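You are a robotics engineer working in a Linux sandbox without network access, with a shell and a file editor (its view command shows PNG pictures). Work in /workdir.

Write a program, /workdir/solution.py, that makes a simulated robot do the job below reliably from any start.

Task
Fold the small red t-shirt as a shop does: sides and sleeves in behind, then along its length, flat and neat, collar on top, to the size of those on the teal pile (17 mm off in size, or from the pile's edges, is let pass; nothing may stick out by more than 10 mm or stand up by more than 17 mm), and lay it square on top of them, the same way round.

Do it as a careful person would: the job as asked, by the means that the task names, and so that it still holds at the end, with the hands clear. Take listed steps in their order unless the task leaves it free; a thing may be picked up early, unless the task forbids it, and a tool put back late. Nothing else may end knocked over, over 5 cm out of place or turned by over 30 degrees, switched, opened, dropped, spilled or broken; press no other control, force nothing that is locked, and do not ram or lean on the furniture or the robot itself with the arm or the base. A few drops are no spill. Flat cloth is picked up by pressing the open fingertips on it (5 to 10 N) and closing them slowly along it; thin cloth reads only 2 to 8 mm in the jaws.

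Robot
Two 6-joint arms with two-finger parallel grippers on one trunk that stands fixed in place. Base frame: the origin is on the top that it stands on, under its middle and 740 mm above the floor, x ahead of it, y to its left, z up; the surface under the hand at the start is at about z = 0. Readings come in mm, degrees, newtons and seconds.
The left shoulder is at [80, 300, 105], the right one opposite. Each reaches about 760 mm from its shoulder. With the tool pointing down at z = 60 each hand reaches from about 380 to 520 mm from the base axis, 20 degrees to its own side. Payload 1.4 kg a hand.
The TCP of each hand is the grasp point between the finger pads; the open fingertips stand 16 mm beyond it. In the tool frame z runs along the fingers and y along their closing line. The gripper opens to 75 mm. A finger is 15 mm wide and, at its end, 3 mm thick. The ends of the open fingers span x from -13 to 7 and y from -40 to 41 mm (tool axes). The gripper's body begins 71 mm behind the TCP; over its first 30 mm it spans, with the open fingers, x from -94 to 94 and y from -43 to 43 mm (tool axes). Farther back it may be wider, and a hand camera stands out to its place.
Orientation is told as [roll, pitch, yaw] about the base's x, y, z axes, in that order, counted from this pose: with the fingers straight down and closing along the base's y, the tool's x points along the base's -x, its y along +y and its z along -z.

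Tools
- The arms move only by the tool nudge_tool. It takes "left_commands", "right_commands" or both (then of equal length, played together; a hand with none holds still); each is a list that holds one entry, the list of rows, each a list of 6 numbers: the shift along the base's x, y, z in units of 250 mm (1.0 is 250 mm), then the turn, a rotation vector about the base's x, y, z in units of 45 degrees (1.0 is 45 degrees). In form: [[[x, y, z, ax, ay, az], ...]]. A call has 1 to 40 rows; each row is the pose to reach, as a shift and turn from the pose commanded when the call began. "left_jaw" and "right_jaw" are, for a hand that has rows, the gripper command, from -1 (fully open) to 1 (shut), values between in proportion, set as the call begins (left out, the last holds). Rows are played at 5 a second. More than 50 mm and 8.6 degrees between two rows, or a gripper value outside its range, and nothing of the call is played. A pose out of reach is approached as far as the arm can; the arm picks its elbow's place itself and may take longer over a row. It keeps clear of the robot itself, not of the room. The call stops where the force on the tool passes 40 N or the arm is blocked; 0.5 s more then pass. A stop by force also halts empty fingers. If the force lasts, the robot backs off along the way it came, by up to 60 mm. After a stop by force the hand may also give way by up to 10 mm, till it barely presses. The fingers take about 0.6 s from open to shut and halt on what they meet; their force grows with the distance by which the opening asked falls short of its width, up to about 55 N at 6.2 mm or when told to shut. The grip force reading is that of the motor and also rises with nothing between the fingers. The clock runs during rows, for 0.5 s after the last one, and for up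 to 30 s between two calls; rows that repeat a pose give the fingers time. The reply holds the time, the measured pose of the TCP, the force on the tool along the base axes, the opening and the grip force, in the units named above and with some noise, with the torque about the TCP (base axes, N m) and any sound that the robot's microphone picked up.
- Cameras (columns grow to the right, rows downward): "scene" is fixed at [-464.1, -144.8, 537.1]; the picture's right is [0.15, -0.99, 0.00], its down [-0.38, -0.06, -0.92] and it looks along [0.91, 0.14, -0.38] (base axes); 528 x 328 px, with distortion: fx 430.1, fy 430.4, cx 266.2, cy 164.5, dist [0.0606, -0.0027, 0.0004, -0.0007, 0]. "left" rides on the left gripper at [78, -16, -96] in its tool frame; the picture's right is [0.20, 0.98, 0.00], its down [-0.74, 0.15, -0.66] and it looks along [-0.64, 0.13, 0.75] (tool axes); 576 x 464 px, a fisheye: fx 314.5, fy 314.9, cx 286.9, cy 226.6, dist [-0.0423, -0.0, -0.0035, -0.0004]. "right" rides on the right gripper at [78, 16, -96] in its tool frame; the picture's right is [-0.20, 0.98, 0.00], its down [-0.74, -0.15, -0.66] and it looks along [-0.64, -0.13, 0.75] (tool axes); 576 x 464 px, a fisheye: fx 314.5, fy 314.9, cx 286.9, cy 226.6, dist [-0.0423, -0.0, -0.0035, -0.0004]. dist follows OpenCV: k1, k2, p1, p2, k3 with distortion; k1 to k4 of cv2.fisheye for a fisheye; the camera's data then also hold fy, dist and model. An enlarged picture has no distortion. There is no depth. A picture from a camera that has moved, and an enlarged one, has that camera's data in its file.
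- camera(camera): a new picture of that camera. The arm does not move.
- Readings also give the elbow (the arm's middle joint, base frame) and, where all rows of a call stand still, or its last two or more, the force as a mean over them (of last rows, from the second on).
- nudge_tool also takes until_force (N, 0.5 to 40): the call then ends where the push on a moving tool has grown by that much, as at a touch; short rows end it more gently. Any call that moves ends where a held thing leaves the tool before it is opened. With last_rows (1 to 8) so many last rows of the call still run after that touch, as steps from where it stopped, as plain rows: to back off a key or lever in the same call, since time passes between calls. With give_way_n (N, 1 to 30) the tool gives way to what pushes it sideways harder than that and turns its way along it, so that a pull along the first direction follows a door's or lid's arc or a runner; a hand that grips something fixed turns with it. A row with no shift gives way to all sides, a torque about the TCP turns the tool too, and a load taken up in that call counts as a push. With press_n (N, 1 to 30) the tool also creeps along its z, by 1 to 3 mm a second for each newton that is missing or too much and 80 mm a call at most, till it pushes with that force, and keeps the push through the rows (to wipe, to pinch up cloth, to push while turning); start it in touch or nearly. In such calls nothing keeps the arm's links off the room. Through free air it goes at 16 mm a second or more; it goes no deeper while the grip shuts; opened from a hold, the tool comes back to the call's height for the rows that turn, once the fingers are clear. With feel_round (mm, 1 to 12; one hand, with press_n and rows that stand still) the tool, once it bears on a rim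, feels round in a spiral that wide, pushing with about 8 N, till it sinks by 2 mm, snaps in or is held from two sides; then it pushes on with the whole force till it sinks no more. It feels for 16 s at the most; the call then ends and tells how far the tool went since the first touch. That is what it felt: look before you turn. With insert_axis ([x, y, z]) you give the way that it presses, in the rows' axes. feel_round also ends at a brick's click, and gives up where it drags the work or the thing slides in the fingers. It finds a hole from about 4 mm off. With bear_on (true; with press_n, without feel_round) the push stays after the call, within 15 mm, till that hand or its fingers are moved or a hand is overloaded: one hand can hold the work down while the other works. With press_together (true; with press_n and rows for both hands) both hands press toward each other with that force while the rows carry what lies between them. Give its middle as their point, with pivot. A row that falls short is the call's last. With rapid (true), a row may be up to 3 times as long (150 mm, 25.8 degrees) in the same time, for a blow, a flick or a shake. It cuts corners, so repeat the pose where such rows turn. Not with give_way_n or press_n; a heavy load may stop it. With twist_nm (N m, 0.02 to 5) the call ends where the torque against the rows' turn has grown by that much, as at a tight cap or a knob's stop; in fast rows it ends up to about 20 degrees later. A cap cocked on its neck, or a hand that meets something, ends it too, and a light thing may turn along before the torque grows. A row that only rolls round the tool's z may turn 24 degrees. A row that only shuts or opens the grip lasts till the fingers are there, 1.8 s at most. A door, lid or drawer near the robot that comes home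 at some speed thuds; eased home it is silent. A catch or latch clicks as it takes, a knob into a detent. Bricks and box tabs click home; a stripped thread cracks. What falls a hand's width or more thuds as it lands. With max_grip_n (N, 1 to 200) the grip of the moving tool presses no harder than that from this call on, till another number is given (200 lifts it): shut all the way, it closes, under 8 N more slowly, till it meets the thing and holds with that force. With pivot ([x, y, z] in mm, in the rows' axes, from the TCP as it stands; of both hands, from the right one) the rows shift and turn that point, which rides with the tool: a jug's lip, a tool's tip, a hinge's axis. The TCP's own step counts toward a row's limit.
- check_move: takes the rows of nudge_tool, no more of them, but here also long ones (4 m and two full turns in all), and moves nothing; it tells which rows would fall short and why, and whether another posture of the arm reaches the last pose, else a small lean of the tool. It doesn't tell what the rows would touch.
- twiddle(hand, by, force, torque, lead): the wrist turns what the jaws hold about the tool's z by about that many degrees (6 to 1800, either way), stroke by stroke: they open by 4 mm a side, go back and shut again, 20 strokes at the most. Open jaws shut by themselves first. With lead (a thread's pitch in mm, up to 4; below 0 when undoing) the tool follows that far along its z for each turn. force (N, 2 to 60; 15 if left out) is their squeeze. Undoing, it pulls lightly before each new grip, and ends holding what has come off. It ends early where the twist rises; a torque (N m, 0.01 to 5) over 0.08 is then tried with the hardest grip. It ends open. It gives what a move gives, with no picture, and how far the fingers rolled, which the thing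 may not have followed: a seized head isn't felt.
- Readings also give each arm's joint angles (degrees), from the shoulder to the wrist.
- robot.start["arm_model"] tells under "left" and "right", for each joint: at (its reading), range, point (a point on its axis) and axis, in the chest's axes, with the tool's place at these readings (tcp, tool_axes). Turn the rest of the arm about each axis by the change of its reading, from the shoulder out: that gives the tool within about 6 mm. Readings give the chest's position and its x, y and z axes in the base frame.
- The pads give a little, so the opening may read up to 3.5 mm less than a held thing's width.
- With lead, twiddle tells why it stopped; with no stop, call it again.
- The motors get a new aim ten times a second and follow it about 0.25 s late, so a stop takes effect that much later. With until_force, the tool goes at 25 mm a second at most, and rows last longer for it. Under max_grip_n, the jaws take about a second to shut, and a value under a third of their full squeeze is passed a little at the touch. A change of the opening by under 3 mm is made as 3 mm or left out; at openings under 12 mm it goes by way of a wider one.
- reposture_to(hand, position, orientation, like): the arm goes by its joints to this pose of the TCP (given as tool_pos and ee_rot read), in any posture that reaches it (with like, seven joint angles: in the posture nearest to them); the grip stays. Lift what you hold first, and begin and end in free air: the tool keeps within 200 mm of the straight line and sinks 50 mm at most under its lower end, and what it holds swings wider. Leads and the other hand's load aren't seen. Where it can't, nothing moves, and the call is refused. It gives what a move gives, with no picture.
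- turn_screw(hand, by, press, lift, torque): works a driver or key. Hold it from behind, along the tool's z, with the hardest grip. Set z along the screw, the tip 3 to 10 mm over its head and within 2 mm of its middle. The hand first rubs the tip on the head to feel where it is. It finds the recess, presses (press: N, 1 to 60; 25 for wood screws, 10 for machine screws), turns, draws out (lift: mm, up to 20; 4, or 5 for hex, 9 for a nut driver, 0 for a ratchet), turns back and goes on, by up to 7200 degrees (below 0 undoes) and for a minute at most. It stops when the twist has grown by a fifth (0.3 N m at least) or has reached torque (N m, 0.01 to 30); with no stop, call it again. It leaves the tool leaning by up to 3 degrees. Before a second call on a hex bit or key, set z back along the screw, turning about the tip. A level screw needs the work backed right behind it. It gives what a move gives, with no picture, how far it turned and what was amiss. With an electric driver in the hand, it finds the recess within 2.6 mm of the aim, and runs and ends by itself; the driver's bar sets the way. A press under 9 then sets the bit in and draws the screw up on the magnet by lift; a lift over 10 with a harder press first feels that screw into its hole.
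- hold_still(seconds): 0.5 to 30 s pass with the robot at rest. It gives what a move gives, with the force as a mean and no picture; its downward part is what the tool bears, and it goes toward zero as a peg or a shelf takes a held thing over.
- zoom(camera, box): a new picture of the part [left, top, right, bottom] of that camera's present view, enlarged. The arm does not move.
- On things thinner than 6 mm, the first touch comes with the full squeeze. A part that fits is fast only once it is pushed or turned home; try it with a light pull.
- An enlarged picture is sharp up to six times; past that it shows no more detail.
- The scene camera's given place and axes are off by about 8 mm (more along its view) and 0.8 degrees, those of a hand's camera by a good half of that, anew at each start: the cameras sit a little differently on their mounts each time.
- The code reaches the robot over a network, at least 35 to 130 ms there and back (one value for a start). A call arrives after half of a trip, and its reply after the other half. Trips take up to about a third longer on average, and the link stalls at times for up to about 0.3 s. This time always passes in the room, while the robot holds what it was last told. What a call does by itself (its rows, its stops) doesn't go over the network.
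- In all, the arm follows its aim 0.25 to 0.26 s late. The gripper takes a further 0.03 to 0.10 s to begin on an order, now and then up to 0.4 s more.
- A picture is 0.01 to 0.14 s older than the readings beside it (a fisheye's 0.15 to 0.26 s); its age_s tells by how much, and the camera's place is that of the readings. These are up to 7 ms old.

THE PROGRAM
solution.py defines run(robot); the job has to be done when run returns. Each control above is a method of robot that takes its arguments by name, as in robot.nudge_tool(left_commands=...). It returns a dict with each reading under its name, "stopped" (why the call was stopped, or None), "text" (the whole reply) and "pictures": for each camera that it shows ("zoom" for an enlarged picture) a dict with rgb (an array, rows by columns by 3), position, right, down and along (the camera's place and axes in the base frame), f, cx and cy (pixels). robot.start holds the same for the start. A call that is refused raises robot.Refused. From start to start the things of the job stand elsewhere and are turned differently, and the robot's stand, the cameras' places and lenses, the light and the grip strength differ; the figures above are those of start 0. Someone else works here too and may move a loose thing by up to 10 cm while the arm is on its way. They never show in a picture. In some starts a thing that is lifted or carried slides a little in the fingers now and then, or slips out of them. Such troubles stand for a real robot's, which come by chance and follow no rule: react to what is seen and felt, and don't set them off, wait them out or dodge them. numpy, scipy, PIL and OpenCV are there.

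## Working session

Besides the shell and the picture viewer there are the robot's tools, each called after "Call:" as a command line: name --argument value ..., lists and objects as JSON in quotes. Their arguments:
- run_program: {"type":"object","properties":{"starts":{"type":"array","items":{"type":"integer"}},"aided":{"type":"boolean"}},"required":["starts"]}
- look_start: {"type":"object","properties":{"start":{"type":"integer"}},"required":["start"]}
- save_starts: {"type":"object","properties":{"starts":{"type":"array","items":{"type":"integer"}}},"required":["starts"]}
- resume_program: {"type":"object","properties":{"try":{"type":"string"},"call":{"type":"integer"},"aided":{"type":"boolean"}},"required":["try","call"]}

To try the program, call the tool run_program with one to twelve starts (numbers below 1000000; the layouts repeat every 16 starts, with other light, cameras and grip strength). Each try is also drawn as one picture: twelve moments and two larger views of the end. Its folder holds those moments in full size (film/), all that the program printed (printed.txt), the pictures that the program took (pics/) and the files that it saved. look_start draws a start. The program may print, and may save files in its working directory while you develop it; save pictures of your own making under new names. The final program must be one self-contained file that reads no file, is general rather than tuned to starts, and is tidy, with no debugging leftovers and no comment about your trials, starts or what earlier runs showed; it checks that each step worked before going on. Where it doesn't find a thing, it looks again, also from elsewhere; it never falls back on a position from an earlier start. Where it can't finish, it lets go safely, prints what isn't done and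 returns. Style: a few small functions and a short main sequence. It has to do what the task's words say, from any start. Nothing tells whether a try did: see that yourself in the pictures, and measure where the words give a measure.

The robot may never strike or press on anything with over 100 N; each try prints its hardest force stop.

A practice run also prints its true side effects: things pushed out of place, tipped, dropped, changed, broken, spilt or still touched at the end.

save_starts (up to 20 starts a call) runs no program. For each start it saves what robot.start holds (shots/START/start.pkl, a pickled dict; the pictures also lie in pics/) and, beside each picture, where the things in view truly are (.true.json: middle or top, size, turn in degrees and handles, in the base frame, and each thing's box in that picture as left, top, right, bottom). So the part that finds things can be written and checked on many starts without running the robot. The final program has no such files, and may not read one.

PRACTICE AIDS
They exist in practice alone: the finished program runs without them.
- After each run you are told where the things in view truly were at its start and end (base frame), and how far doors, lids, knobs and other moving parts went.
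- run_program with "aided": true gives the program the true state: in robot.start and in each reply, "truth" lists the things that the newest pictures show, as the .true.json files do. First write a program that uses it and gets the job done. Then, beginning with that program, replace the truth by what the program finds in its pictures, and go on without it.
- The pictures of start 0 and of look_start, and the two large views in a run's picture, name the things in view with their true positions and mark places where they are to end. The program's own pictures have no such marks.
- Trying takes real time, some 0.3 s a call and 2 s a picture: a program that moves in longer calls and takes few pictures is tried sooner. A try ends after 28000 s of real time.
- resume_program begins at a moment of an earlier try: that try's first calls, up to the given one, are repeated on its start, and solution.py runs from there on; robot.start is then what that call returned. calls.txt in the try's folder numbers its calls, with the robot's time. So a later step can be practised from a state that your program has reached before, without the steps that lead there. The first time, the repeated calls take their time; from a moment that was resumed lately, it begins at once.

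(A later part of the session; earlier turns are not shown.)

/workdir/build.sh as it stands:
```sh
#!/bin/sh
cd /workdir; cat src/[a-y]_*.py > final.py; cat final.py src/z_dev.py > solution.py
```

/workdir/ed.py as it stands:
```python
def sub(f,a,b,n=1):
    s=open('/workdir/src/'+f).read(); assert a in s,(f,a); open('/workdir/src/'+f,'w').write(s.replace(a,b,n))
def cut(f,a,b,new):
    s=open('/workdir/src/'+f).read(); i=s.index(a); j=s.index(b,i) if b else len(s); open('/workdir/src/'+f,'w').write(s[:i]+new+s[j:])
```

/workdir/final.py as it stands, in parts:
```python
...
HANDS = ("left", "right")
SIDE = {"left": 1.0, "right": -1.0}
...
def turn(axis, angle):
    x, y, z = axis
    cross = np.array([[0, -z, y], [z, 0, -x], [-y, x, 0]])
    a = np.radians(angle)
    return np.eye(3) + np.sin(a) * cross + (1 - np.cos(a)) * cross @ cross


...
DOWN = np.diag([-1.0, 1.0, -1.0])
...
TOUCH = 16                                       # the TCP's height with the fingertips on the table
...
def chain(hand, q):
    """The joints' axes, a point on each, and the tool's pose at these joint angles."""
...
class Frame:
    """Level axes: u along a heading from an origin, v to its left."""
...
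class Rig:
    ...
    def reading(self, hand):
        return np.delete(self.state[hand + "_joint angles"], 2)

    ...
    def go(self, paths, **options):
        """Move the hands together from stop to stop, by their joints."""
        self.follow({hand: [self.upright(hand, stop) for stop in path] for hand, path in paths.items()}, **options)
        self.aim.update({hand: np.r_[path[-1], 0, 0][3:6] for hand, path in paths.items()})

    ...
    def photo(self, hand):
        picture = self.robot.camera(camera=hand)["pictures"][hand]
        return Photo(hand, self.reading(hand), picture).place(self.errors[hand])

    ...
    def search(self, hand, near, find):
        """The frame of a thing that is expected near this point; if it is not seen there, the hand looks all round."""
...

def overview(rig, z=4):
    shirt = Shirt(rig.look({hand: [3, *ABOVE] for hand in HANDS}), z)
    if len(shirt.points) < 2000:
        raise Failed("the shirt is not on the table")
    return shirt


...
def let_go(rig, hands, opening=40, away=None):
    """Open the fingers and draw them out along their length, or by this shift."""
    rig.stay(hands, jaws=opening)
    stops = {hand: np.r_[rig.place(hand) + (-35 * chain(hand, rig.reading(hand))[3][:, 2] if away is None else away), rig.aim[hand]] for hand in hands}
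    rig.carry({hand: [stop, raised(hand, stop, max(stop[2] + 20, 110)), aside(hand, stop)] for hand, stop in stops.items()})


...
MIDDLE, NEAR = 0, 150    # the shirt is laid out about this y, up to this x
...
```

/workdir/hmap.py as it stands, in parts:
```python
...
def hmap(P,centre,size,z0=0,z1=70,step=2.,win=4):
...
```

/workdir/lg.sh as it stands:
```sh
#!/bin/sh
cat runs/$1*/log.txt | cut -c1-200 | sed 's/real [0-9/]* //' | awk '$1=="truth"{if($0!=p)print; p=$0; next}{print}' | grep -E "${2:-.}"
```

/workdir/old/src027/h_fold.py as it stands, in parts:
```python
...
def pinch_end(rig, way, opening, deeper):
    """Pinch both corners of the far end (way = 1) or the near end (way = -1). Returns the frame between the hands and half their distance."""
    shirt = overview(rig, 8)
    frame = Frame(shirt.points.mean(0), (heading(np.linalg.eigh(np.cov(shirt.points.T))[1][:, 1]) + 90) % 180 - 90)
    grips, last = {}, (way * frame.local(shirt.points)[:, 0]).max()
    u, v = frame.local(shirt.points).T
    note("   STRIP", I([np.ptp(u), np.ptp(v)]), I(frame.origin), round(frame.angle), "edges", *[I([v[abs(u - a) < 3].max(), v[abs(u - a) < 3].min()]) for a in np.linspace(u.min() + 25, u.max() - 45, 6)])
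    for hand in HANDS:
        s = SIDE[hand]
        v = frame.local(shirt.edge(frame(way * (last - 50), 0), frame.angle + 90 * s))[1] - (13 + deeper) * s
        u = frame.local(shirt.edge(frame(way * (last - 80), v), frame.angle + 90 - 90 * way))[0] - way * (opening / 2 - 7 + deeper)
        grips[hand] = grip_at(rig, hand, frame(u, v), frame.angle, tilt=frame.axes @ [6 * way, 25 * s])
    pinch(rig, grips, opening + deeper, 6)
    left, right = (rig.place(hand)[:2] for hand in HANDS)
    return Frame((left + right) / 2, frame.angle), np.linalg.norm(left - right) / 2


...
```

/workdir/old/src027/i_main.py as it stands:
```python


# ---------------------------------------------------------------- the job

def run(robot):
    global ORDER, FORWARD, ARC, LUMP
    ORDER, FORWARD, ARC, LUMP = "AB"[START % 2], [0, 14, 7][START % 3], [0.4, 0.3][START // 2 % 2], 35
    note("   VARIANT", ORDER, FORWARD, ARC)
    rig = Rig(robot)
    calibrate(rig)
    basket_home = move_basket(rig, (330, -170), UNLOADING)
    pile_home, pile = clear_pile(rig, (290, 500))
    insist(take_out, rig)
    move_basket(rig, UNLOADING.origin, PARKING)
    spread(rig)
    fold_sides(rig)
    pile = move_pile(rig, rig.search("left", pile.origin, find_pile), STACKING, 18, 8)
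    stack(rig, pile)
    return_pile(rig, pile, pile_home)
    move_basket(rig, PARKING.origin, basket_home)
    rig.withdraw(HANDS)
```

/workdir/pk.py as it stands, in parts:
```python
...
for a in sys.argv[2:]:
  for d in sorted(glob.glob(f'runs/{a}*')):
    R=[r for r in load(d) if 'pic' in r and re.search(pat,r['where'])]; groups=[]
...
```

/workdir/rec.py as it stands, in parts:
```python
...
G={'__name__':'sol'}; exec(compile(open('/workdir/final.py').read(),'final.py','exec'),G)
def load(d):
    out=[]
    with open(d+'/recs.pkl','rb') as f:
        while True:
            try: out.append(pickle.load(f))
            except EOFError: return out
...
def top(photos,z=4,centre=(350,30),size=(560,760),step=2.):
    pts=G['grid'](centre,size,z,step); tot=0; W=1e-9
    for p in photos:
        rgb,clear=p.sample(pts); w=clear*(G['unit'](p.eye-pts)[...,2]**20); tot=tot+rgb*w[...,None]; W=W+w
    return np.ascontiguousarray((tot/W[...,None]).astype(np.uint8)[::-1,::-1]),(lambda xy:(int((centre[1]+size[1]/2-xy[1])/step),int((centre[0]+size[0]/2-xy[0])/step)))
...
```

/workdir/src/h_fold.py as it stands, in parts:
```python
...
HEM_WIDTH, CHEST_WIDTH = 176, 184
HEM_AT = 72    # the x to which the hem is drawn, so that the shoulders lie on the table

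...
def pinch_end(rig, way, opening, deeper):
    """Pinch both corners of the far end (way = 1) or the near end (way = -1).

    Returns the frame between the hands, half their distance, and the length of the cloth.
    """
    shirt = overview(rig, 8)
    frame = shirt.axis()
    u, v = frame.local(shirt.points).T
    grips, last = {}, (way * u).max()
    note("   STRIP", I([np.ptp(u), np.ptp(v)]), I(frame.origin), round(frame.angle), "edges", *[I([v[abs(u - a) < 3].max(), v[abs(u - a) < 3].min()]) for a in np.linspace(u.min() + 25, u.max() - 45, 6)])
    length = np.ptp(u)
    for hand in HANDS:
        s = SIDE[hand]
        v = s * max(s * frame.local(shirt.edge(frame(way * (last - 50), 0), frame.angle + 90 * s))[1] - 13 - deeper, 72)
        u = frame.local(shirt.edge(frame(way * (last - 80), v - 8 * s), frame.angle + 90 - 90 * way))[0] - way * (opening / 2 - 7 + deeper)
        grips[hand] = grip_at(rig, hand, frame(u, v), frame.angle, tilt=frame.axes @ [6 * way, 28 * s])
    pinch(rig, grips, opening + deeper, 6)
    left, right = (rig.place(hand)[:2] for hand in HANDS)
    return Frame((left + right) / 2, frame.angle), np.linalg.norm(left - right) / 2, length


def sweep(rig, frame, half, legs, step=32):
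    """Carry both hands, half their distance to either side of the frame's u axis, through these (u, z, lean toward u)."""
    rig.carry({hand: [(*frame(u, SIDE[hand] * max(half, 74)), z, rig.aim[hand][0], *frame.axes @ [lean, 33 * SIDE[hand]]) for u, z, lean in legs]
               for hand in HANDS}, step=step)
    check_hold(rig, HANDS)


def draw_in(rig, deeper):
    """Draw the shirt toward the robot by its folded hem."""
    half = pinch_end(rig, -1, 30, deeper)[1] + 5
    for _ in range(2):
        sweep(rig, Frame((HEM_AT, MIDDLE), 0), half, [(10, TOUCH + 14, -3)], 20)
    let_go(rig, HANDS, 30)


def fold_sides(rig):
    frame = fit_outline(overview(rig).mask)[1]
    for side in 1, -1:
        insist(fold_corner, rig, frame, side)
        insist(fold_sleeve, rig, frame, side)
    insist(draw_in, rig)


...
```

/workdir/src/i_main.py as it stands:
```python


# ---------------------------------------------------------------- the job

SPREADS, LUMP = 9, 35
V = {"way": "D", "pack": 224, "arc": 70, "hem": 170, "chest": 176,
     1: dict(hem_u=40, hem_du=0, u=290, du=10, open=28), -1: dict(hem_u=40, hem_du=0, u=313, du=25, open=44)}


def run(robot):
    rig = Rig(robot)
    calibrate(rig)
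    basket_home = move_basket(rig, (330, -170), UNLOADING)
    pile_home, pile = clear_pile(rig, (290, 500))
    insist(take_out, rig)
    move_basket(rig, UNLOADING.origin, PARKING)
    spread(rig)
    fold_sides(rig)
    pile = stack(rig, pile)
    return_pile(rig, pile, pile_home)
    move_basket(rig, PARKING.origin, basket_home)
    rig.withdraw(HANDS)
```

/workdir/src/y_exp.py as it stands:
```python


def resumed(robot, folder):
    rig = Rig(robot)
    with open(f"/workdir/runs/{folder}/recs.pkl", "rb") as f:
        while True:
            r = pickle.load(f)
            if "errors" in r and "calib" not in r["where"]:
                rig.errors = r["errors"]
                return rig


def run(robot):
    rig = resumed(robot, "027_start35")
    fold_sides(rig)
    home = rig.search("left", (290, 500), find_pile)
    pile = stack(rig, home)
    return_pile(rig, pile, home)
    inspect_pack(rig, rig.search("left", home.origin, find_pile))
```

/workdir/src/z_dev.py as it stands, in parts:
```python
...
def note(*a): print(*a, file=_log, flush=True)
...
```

View /workdir/v/a.png

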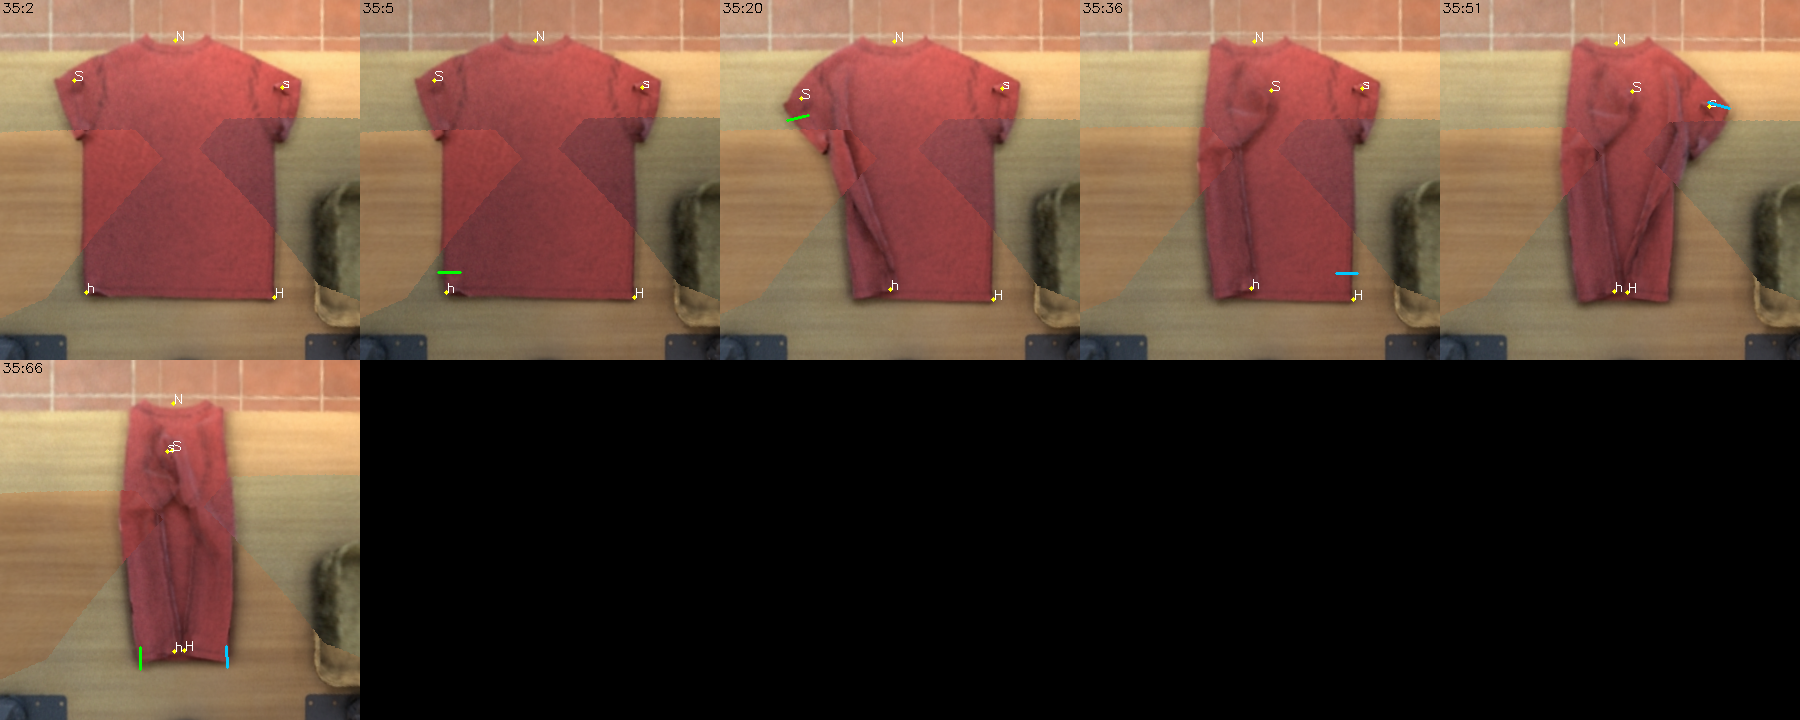

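```bash
cd /workdir && cat > st.py <<'EOF'
"""st.py SIZE REGEX RUNPREFIX...: bright top view + height map of the overviews whose 'where' matches"""
from hmap import *
import re
sz=int(sys.argv[1]); ims=[]
for a in sys.argv[3:]:
  for d in sorted(glob.glob(f'runs/{a}*')):
    R=[r for r in load(d) if 'pic' in r and 'overview' in r['where'] and re.search(sys.argv[2],r['where'])]
    for g in zip(R[::2],R[1::2]):
        P=[photo(r) for r in g]; S=G['Shirt'](P,10); c=(S.points.min(0)+S.points.max(0))/2; W=np.ptp(S.points,axis=0)+50; W=(W[0],max(W[1],240)); t=next((x for x in (g[0]['truth'] or []) if 'red' in x['name']),None)
        im,px=top(P,12,c,W,W[0]/sz); im=np.clip((im/255.)**.7*290,0,255).astype(np.uint8); cv2.putText(im,f"{d[5:8]}_{d.split('start')[1]}:{g[0]['n']} top {t and t['top_z']}",(2,12),0,.45,(0,0,0))
        H,_=hmap(P,c,W,-3,60); h=cv2.applyColorMap(np.clip(H*5,0,255).astype(np.uint8),cv2.COLORMAP_TURBO)[...,::-1]; h=cv2.resize(h,im.shape[1::-1],interpolation=0); k=sz/H.shape[0]
        m=cv2.resize(G['vote'](P,G['grid'](c,W,10),G['is_red'])[0][::-1,::-1].astype(np.uint8),im.shape[1::-1]); h=np.ascontiguousarray(h*m[...,None])
        for r in range(8,H.shape[0],int(26/k)):
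            for q in range(8,H.shape[1],int(26/k)):
                if m[min(int(r*k),m.shape[0]-1),min(int(q*k),m.shape[1]-1)]: cv2.putText(h,str(int(H[r,q])),(int(q*k)-8,int(r*k)+4),0,.38,(255,255,255))
        ims.append(np.hstack([im,h]))
rows=[[]]
for im in ims:
    if sum(x.shape[1] for x in rows[-1])+im.shape[1]>1850: rows.append([])
    rows[-1].append(im[:sz])
rows=[np.hstack(r) for r in rows]; w=max(r.shape[1] for r in rows)
cv2.imwrite('v/a.png',np.vstack([np.pad(r,((0,0),(0,w-r.shape[1]),(0,0))) for r in rows])[...,::-1])
EOF
python3 st.py 560 draw_in 028_start35 027_start35 027_start41
```

```text
(no output)
```

View /workdir/v/a.png

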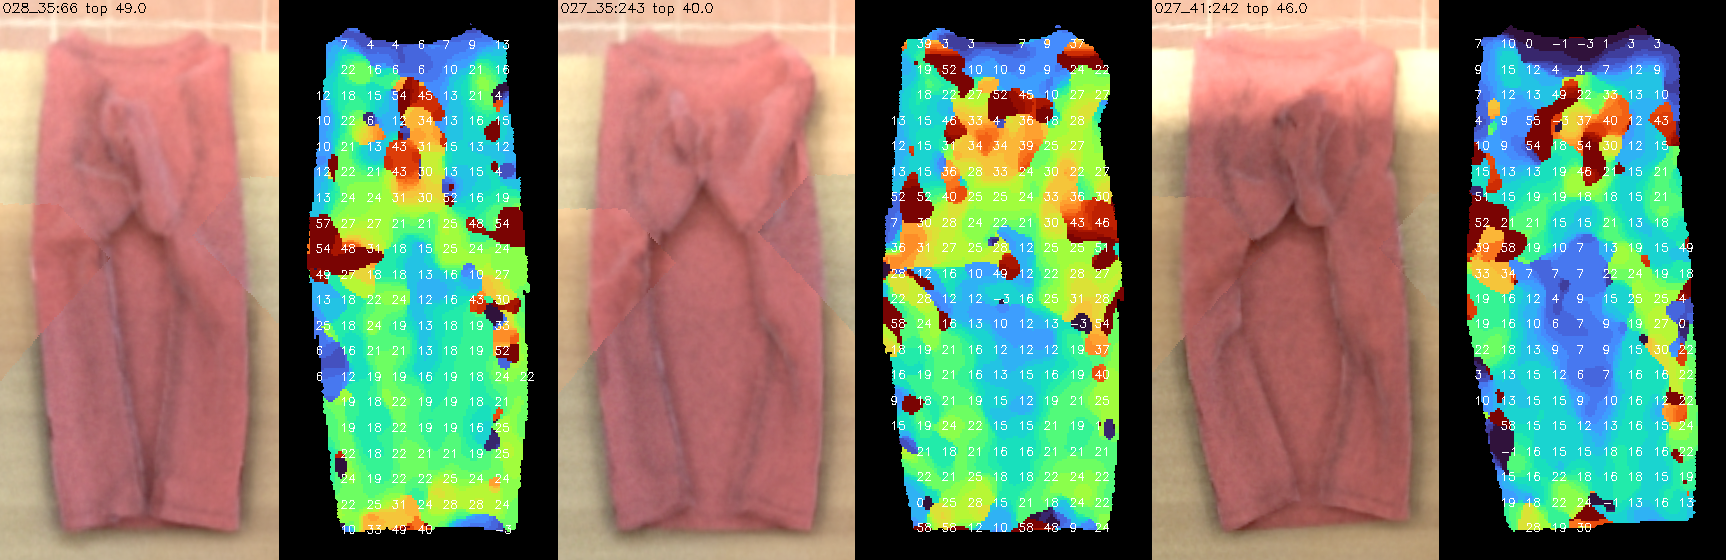

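```bash
cd /workdir && python3 - <<'EOF'
from ed import *
sub('h_fold.py','HEM_AT = 72','HEM_AT = 100')
sub('h_fold.py','def sweep(rig, frame, half, legs, step=32):','def sweep(rig, frame, half, legs, step=32, spread=33):')
sub('h_fold.py','[lean, 33 * SIDE[hand]]','[lean, spread * SIDE[hand]]')
sub('h_fold.py','[6 * way, 28 * s]','[6 * way, 25 * s]')
sub('h_fold.py','''    for _ in range(2):
        sweep(rig, Frame((HEM_AT, MIDDLE), 0), half, [(10, TOUCH + 14, -3)], 20)
    let_go(rig, HANDS, 30)''','''    sweep(rig, Frame((HEM_AT, MIDDLE), 0), half, [(10, TOUCH + 14, 0)], 20, 25)
    let_go(rig, HANDS, 30, np.array([4, 0, 40]))''')
sub('i_main.py','''V = {"way": "D", "pack": 224, "arc": 70, "hem": 170, "chest": 176,
     1: dict(hem_u=40, hem_du=0, u=290, du=10, open=28), -1: dict(hem_u=40, hem_du=0, u=313, du=25, open=44)}''','''V = {"way": "Z", "pack": 224, "arc": 70, "hem": 170, "chest": 180,
     1: dict(hem_u=60, hem_du=0, u=285, du=20, open=28), -1: dict(hem_u=60, hem_du=0, u=300, du=20, open=28)}''')
sub('y_exp.py','''    fold_sides(rig)
''','''    fold_sides(rig)
    probe(rig)
''')
sub('y_exp.py','''def run(robot):''','''def probe(rig):
    rig.go({h: [(230, 90 * SIDE[h], 150, -90 * SIDE[h], 0, 25 * SIDE[h])] for h in HANDS})
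    p0 = {h: chain(h, rig.reading(h))[2:] for h in HANDS}
    for half, tilt, lean, z in (78, 25, 0, 30), (78, 20, 0, 30), (85, 15, 0, 30), (78, 25, -10, 50), (78, 25, -20, 50), (85, 20, -20, 50), (72, 30, 0, 30), (78, 25, 10, 30):
        rows = {}
        for h in HANDS:
            rows[h + "_commands"] = [[]]
            for x in range(200, 50, -10):
                R = Rotation.from_rotvec([-tilt * SIDE[h], lean, 0], degrees=True).as_matrix() @ turn(Z, -90 * SIDE[h]) @ DOWN
                rows[h + "_commands"][0].append(np.r_[([x, half * SIDE[h], z] - p0[h][0]) / 250, Rotation.from_matrix(R @ p0[h][1].T).as_rotvec(degrees=True) / 45].tolist())
        note("   PROBE", half, tilt, lean, z, rig.robot.check_move(**rows)["text"][:900].replace("\\n", " "))


def run(robot):''')
EOF
./build.sh
```

```text
(no output)
```

Call:
resume_program --try "027_start35" --call 181 --aided true

```text
start 35: the program ran to its end; ended at 561 s after 169 calls; force stops 0; side effects: tee pile was pushed out of place; picture: runs/029_start35/film.png
truly, at the start (base frame, mm): small red t-shirt middle [306.0, -200.0, 43.0], its own corners (two of the hem, then the upper outer ends) [[335.0, -179.0, 8.0], [305.0, -231.0, 7.0], [299.0, -295.0, 7.0], [285.0, -138.0, 7.0]], the middle of its top edge [290.0, -229.0, 59.0], 17% lying open; shallow washing basket middle [306.0, -211.0, 28.0], turned 70.0 degrees; folded teal t-shirt middle [376.0, 454.0, 31.0], turned 78.0 degrees; folded teal t-shirt middle [379.0, 466.0, 10.0], turned 76.0 degrees
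truly, at the end (base frame, mm): small red t-shirt middle [392.0, 208.0, 55.0], its own corners (two of the hem, then the upper outer ends) [[275.0, 170.0, 55.0], [326.0, 245.0, 43.0], [425.0, 327.0, 1.0], [404.0, 131.0, 54.0]], the middle of its top edge [292.0, 212.0, 57.0], 31% lying open; folded teal t-shirt middle [370.0, 211.0, 31.0], turned 93.0 degrees; folded teal t-shirt middle [369.0, 213.0, 10.0], turned 91.0 degrees; shallow washing basket middle [232.0, -328.0, 28.0], turned 91.0 degrees
EXC Failed('the pile would not move')
```

```bash
cd /workdir; L=runs/029_start35/log.txt; grep -E "CORNER|SLEEVE|STRIP|PACK|PILE|EXC" $L | cut -c1-120; grep PROBE $L | head -1 | cut -c1-700; grep PROBE $L | sed -E 's/(PROBE [-0-9 ]+) [^r]*/\1 /' | grep -oE "PROBE [-0-9 ]+|(left|right) hand[^:]*:|rows? [0-9]+ *(to [0-9]+|\(row [0-9]+: [a-z' ]*)?" | tr '\n' ' ' | cut -c1-1200; echo; grep -A1 -E "push_pile|draw_in/sweep" $L | grep -v -e truth -e "^--" | cut -c1-140 | sed 's/real [0-9/]* //' | tail -12; grep -A2 "fold_onto/sweep" $L | grep truth | uniq; O=sc P=fold_onto python3 sh.py 225 029_start35; cp v/a.png v/b.png; python3 pk.py 450 029_start35; python3 -c "
import cv2,numpy as np
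a,b=cv2.imread('v/b.png'),cv2.imread('v/a.png'); w=max(a.shape[1],b.shape[1]); cv2.imwrite('v/a.png',np.vstack([np.pad(x,((0,0),(0,w-x.shape[1]),(0,0))) for x in (a,b)]))"
```

```text
   CORNER spot 60,159 line 85
   SLEEVE spot 290,176 line 90
   CORNER spot 60,-158 line -85
   SLEEVE spot 304,-179 line -90
   STRIP 437,183 366,15 3 edges 76,-74 81,-83 81,-87 88,-91 80,-82 89,-78
   STRIP 431,183 367,15 4 edges 76,-71 80,-82 83,-88 89,-91 82,-85 90,-81
   PILE 370,454 80 184,217
   PILE 371,451 78 183,219
   PILE 367,207 4 217,186
   STRIP 432,185 322,6 2 edges 76,-72 80,-80 84,-87 91,-93 87,-89 87,-79
   PACK -13,12,-6,50 height 15,26,33,39,58
   PILE 370,223 90 250,224
EXC Failed('the pile would not move') ['run:1194', 'run:1145', 'return_pile:782', 'move_pile:775']
   PROBE 78 25 0 30 every row is in reach
PROBE 78 25 0 30  PROBE 78 20 0 30  row 1 row 1 PROBE 85 15 0 30  row 1 row 1 PROBE 78 25 -10 50  PROBE 78 25 -20 50  row 15 (row 15: the arm would meet the robot's body right hand would fall short: row 15 (row 15: the arm would meet the robot's body PROBE 85 20 -20 50  row 4 row 4 right hand would fall short: row 14 row 14 PROBE 72 30 0 30  PROBE 78 25 10 30  

#88 t=446 fold_sides/insist/draw_in/sweep n=5 | l 115,76,24 0,-26,-88 F1,0,0 w1.9 g51 | r 116,-77,24 -6,-25,96 F0,1,-2 w1.8 g51 
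#107 t=480 stack/move_pile/push_pile n=14 | l 388,581,104 -12,1,74 F3,2,1 w74.7 g0 
#108 t=481 stack/move_pile/push_pile n=5 | l 387,568,19 -6,10,74 F1,2,3 w74.7 g0 
#109 t=483 stack/move_pile/push_pile n=6 | l 377,479,17 -1,16,79 F5,6,1 w74.7 g0 
#110 t=485 stack/move_pile/push_pile n=5 | l 368,392,18 -1,18,83 F2,3,0 w74.7 g0 
#111 t=486 stack/move_pile/push_pile n=5 | l 367,315,20 -2,17,87 F3,3,0 w74.7 g0 
#112 t=488 stack/move_pile/push_pile n=7 | l 365,347,191 -14,15,84 F3,2,3 w74.7 g0 
#113 t=492 stack/move_pile/search/look_at n=13 | l 246,533,409 -48,28,141 F-1,1,2 w74.7 g0 
   truth 321,-6,46 381,8,42 332,86,263 329,-72,313 neck 358,23,447 open 0.1 top 460.0
   truth 271,215,110 338,263,95 279,294,328 280,134,373 neck 306,222,514 open 0.11 top 523.0
   truth 272,180,51 326,247,43 354,306,188 369,123,240 neck 409,225,365 open 0.18 top 382.0
   truth 284,178,54 327,246,43 449,320,85 465,123,138 neck 511,233,260 open 0.3 top 276.0
   truth 283,175,55 327,246,43 426,327,1 408,131,53 neck 342,219,104 open 0.3 top 115.0
   truth 276,171,55 326,246,43 425,327,1 404,131,54 neck 317,219,85 open 0.3 top 97.0
   truth 275,170,54 326,245,43 425,327,1 403,131,54 neck 315,219,84 open 0.3 top 94.0
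```

View /workdir/v/a.png

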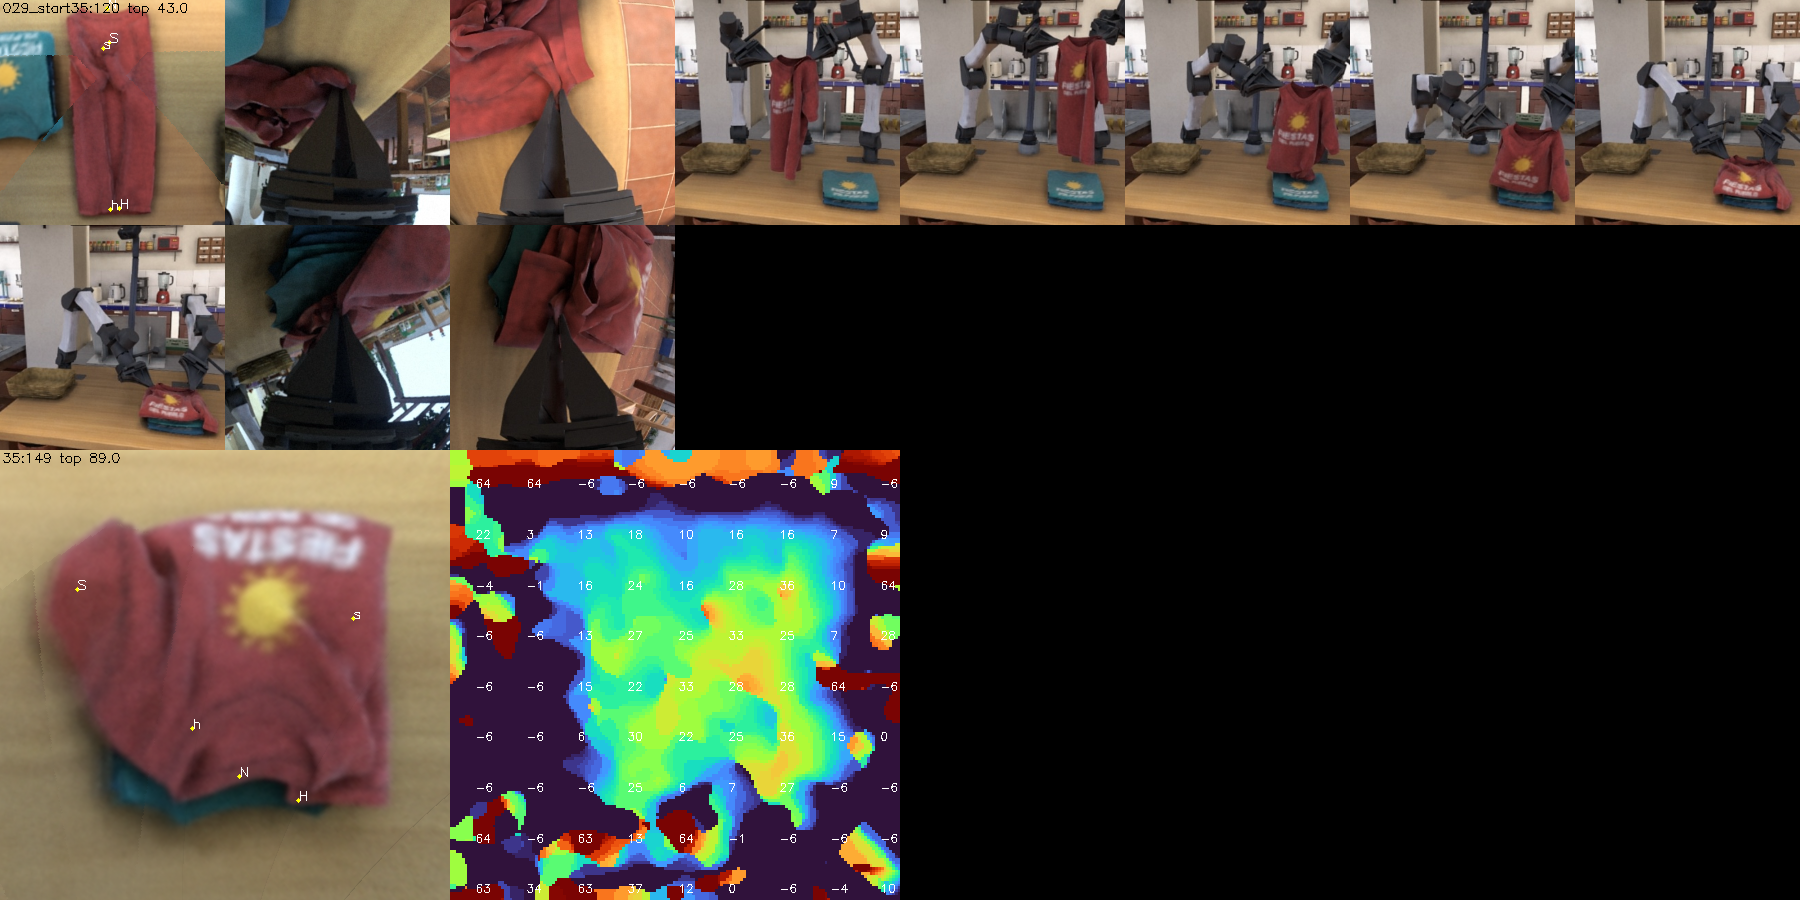

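```bash
cd /workdir; wc -l src/*.py; cat src/i_main.py src/y_exp.py src/h_fold.py
```

```text
  114 src/a_arm.py
  170 src/b_see.py
  168 src/c_find.py
  137 src/d_rig.py
  107 src/e_grip.py
   94 src/f_things.py
  130 src/g_spread.py
  171 src/h_fold.py
   22 src/i_main.py
   33 src/y_exp.py
   49 src/z_dev.py
 1195 total


# ---------------------------------------------------------------- the job

SPREADS, LUMP = 9, 35
V = {"way": "Z", "pack": 224, "arc": 70, "hem": 170, "chest": 180,
     1: dict(hem_u=60, hem_du=0, u=285, du=20, open=28), -1: dict(hem_u=60, hem_du=0, u=300, du=20, open=28)}


def run(robot):
    rig = Rig(robot)
    calibrate(rig)
    basket_home = move_basket(rig, (330, -170), UNLOADING)
    pile_home, pile = clear_pile(rig, (290, 500))
    insist(take_out, rig)
    move_basket(rig, UNLOADING.origin, PARKING)
    spread(rig)
    fold_sides(rig)
    pile = stack(rig, pile)
    return_pile(rig, pile, pile_home)
    move_basket(rig, PARKING.origin, basket_home)
    rig.withdraw(HANDS)


def resumed(robot, folder):
    rig = Rig(robot)
    with open(f"/workdir/runs/{folder}/recs.pkl", "rb") as f:
        while True:
            r = pickle.load(f)
            if "errors" in r and "calib" not in r["where"]:
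                rig.errors = r["errors"]
                return rig


def probe(rig):
    rig.go({h: [(230, 90 * SIDE[h], 150, -90 * SIDE[h], 0, 25 * SIDE[h])] for h in HANDS})
    p0 = {h: chain(h, rig.reading(h))[2:] for h in HANDS}
    for half, tilt, lean, z in (78, 25, 0, 30), (78, 20, 0, 30), (85, 15, 0, 30), (78, 25, -10, 50), (78, 25, -20, 50), (85, 20, -20, 50), (72, 30, 0, 30), (78, 25, 10, 30):
        rows = {}
        for h in HANDS:
            rows[h + "_commands"] = [[]]
            for x in range(200, 50, -10):
                R = Rotation.from_rotvec([-tilt * SIDE[h], lean, 0], degrees=True).as_matrix() @ turn(Z, -90 * SIDE[h]) @ DOWN
                rows[h + "_commands"][0].append(np.r_[([x, half * SIDE[h], z] - p0[h][0]) / 250, Rotation.from_matrix(R @ p0[h][1].T).as_rotvec(degrees=True) / 45].tolist())
        note("   PROBE", half, tilt, lean, z, rig.robot.check_move(**rows)["text"][:900].replace("\n", " "))


def run(robot):
    rig = resumed(robot, "027_start35")
    fold_sides(rig)
    probe(rig)
    home = rig.search("left", (290, 500), find_pile)
    pile = stack(rig, home)
    return_pile(rig, pile, home)
    inspect_pack(rig, rig.search("left", home.origin, find_pile))


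# ---------------------------------------------------------------- folding the sides in

HEM_WIDTH, CHEST_WIDTH = 176, 184
HEM_AT = 100    # the x to which the hem is drawn, so that the shoulders lie on the table


def turn_over(rig, hand, spot, out, goal, opening):
    """Pinch the edge at this spot, which faces this heading, carry it over in an arc to the goal, and let go."""
    inward = (4 - opening / 2) * along(out)
    pinch(rig, {hand: grip_at(rig, hand, spot + inward, out, tilt=6 * along(out))}, opening)
    start, (yaw, *tilt) = rig.place(hand)[:2], rig.aim[hand]
    way = goal - start + (opening / 2 - 12) * along(out)
    path = [(*start + way * (1 - np.cos(np.pi * k)) / 2, TOUCH + 14 * k + 0.35 * np.linalg.norm(way) * np.sin(np.pi * k),
             yaw, *tilt + 41 * k * unit(way)) for k in np.linspace(0, 1, 9)[1:]]
    rig.carry({hand: path}, step=32)
    rig.carry({hand: path[-1:]})
    check_hold(rig, [hand])
    let_go(rig, [hand], 28, at(35 * unit(way), 18))


def fold_line(shirt, frame, side, u, width):
    """The v at which the fold on this side is to lie: half the width from the middle, or all of it from the first fold."""
    if side > 0:
        return width / 2
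    return np.mean([frame.local(shirt.edge(frame(u + more, 0), frame.angle + 90))[1] for more in (-20, 0, 20)]) - width


def fold_corner(rig, frame, side, deeper):
    shirt, p = overview(rig, 5), V[side]
    out = frame.angle + 90 * side
    spot = shirt.edge(frame(p["hem_u"], 100 * side), out)
    u, v = frame.local(spot)
    line = side * V["hem"] / 2
    note("   CORNER", "spot", I([u, v]), "line", round(line))
    if abs(side * v - HALF[0, 1]) > 25:
        raise Failed("the shirt has shifted")
    turn_over(rig, HANDS[side < 0], spot, out, frame(u + p["hem_du"], 2 * line - v), 28 + 2 * deeper)


def fold_sleeve(rig, frame, side, deeper):
    shirt, p = overview(rig, 5), V[side]
    out = frame.angle + 105 * side
    spot = shirt.edge(frame(p["u"] + 17, 130 * side), out)
    u, v = frame.local(spot)
    line = side * V["chest"] / 2
    note("   SLEEVE", "spot", I([u, v]), "line", round(line))
    turn_over(rig, HANDS[side < 0], spot, out, frame(u + p["du"], 2 * line - side * max(abs(v), 185)), p["open"] + 2 * deeper)


def pinch_end(rig, way, opening, deeper):
    """Pinch both corners of the far end (way = 1) or the near end (way = -1).

    Returns the frame between the hands, half their distance, and the length of the cloth.
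    """
    shirt = overview(rig, 8)
    frame = shirt.axis()
    u, v = frame.local(shirt.points).T
    grips, last = {}, (way * u).max()
    note("   STRIP", I([np.ptp(u), np.ptp(v)]), I(frame.origin), round(frame.angle), "edges", *[I([v[abs(u - a) < 3].max(), v[abs(u - a) < 3].min()]) for a in np.linspace(u.min() + 25, u.max() - 45, 6)])
    length = np.ptp(u)
    for hand in HANDS:
        s = SIDE[hand]
        v = s * max(s * frame.local(shirt.edge(frame(way * (last - 50), 0), frame.angle + 90 * s))[1] - 13 - deeper, 72)
        u = frame.local(shirt.edge(frame(way * (last - 80), v - 8 * s), frame.angle + 90 - 90 * way))[0] - way * (opening / 2 - 7 + deeper)
        grips[hand] = grip_at(rig, hand, frame(u, v), frame.angle, tilt=frame.axes @ [6 * way, 25 * s])
    pinch(rig, grips, opening + deeper, 6)
    left, right = (rig.place(hand)[:2] for hand in HANDS)
    return Frame((left + right) / 2, frame.angle), np.linalg.norm(left - right) / 2, length


def sweep(rig, frame, half, legs, step=32, spread=33):
    """Carry both hands, half their distance to either side of the frame's u axis, through these (u, z, lean toward u)."""
    rig.carry({hand: [(*frame(u, SIDE[hand] * max(half, 74)), z, rig.aim[hand][0], *frame.axes @ [lean, spread * SIDE[hand]]) for u, z, lean in legs]
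               for hand in HANDS}, step=step)
    check_hold(rig, HANDS)


def draw_in(rig, deeper):
    """Draw the shirt toward the robot by its folded hem."""
    half = pinch_end(rig, -1, 30, deeper)[1] + 5
    sweep(rig, Frame((HEM_AT, MIDDLE), 0), half, [(10, TOUCH + 14, 0)], 20, 25)
    let_go(rig, HANDS, 30, np.array([4, 0, 40]))


def fold_sides(rig):
    frame = fit_outline(overview(rig).mask)[1]
    for side in 1, -1:
        insist(fold_corner, rig, frame, side)
        insist(fold_sleeve, rig, frame, side)
    insist(draw_in, rig)


# ---------------------------------------------------------------- onto the pile

def fold_across(rig, deeper):
    """Roll the upper half over the lower one, by its shoulders."""
    hold, half, length = pinch_end(rig, 1, 40, deeper)
    end = 2 * (V["pack"] - length) + 72
    sweep(rig, hold, half + 8, [(-20, 55, 0), (-90, V["arc"], -8), (end + 60, V["arc"], -20), (end, 50, -20)])
    sweep(rig, hold, half + 8, [(end, 46, -20)])
    let_go(rig, HANDS, 28, at(-22 * along(hold.angle), 16))


def draw_onto(rig, pile, deeper):
    """Take the folded shirt by its fold and draw it up onto the pile, which stands just beyond."""
    hold, half, length = pinch_end(rig, 1, 32, deeper)
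    sweep(rig, hold, half + 6, [(0, 60, 0), (12, PILE_TOP + 42, 0)], 25)
    for legs in [(-80, 45, 0), (length / 2 - 25, 40, 0)], [(length / 2 - 8, 32, 0)], [(length / 2 - 8, 30, 0)]:
        sweep(rig, pile, half + 6, [(u, PILE_TOP + z, lean) for u, z, lean in legs], 22)
    let_go(rig, HANDS, 28, at(8 * along(pile.angle), 30))


def fold_onto(rig, pile, deeper):
    """Lift the strip by its shoulders, lay its lower half on the pile going away, and bring the collar back over the hem."""
    hold, half, _ = pinch_end(rig, 1, 40, deeper)
    half += 8
    sweep(rig, hold, half, [(-30, 120, 0), (-130, 300, 0), (-170, 480, 0)])
    for legs in ([(-70, 460, 0)], [(-75, 410, 0), (30, 325, 0)], [(140, 240, 0), (130, 215, 0)],
                 [(40, 150, -10), (-43, 70, -25)], [(-68, 42, -30)], [(-68, 42, -30)]):
        sweep(rig, pile, half, [(u, PILE_TOP + z, lean) for u, z, lean in legs], 25)
    let_go(rig, HANDS, 28, at(-35 * along(pile.angle), 18))


def inspect_pack(rig, pile):
    """How far the folded shirt's four edges lie outside the pile's, and its lumps as (height, spot), highest first."""
    photos = rig.look_at("left", pile.origin, (-50, -33, -16, 1))
    shirt = Shirt(photos, PILE_TOP + 15)
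    if len(shirt.points) < 2000:
        raise Failed("the shirt is not on the pile")
    local = pile.local(shirt.points)
    points = grid(pile.origin, (300, 300), 0)[..., :2]
    height = heights(photos, pile.origin, (300, 300), PILE_TOP + np.arange(0, 72, 1.5)) - PILE_TOP
    height[(np.abs(pile.local(points)) > PILE / 2 - 14).any(-1)] = 0
    lumps = []
    note("   PACK", I(np.r_[-local.min(0), local.max(0)] - np.tile(PILE / 2, 2)), "height", I(np.percentile(height[height > 0], [10, 50, 90, 99, 100])))
    while height.max() > LUMP:
        lumps.append((height.max(), points[np.unravel_index(height.argmax(), height.shape)]))
        height[np.linalg.norm(points - lumps[-1][1], axis=-1) < 35] = 0
    return np.r_[-local.min(0), local.max(0)] - np.tile(PILE / 2, 2), lumps


def pat(rig, spots):
    """Press the cloth on the pile flat at these spots."""
    stops = [grip_at(rig, "left", spot, 90) for spot in spots]
    rig.go({"left": [raised("left", stops[0], 190)]}, jaws=26)
    for stop in stops:
        rig.carry({"left": [raised("left", stop, PILE_TOP + z) for z in (85, 30)]})
        rig.stay(["left"], rows=3, press_n=8)
        rig.carry({"left": [raised("left", stop, PILE_TOP + 85)]})
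    rig.carry({"left": [raised("left", stops[-1], 190)]})


def stack(rig, pile):
    """Fold the strip, bring the pile up to it, and lay it on top. Returns where the pile is."""
    if V["way"] == "Z":
        pile = move_pile(rig, rig.search("left", pile.origin, find_pile), STACKING, 25, 8)
        insist(fold_onto, rig, pile)
    else:
        insist(fold_across, rig)
        shirt = overview(rig, 12)
        pack = shirt.axis()
        goal = Frame(pack(pack.local(shirt.points)[:, 0].max() + 40 + PILE[0] / 2, 0), pack.angle)
        note("   GOAL", I([*goal.origin, goal.angle]))
        if goal.origin[0] > 480:
            raise Failed("the folded shirt leaves no room for the pile")
        pile = move_pile(rig, rig.search("left", pile.origin, find_pile), goal, 14, 6)
        insist(draw_onto, rig, pile)
    inspect_pack(rig, pile)
    return pile
```

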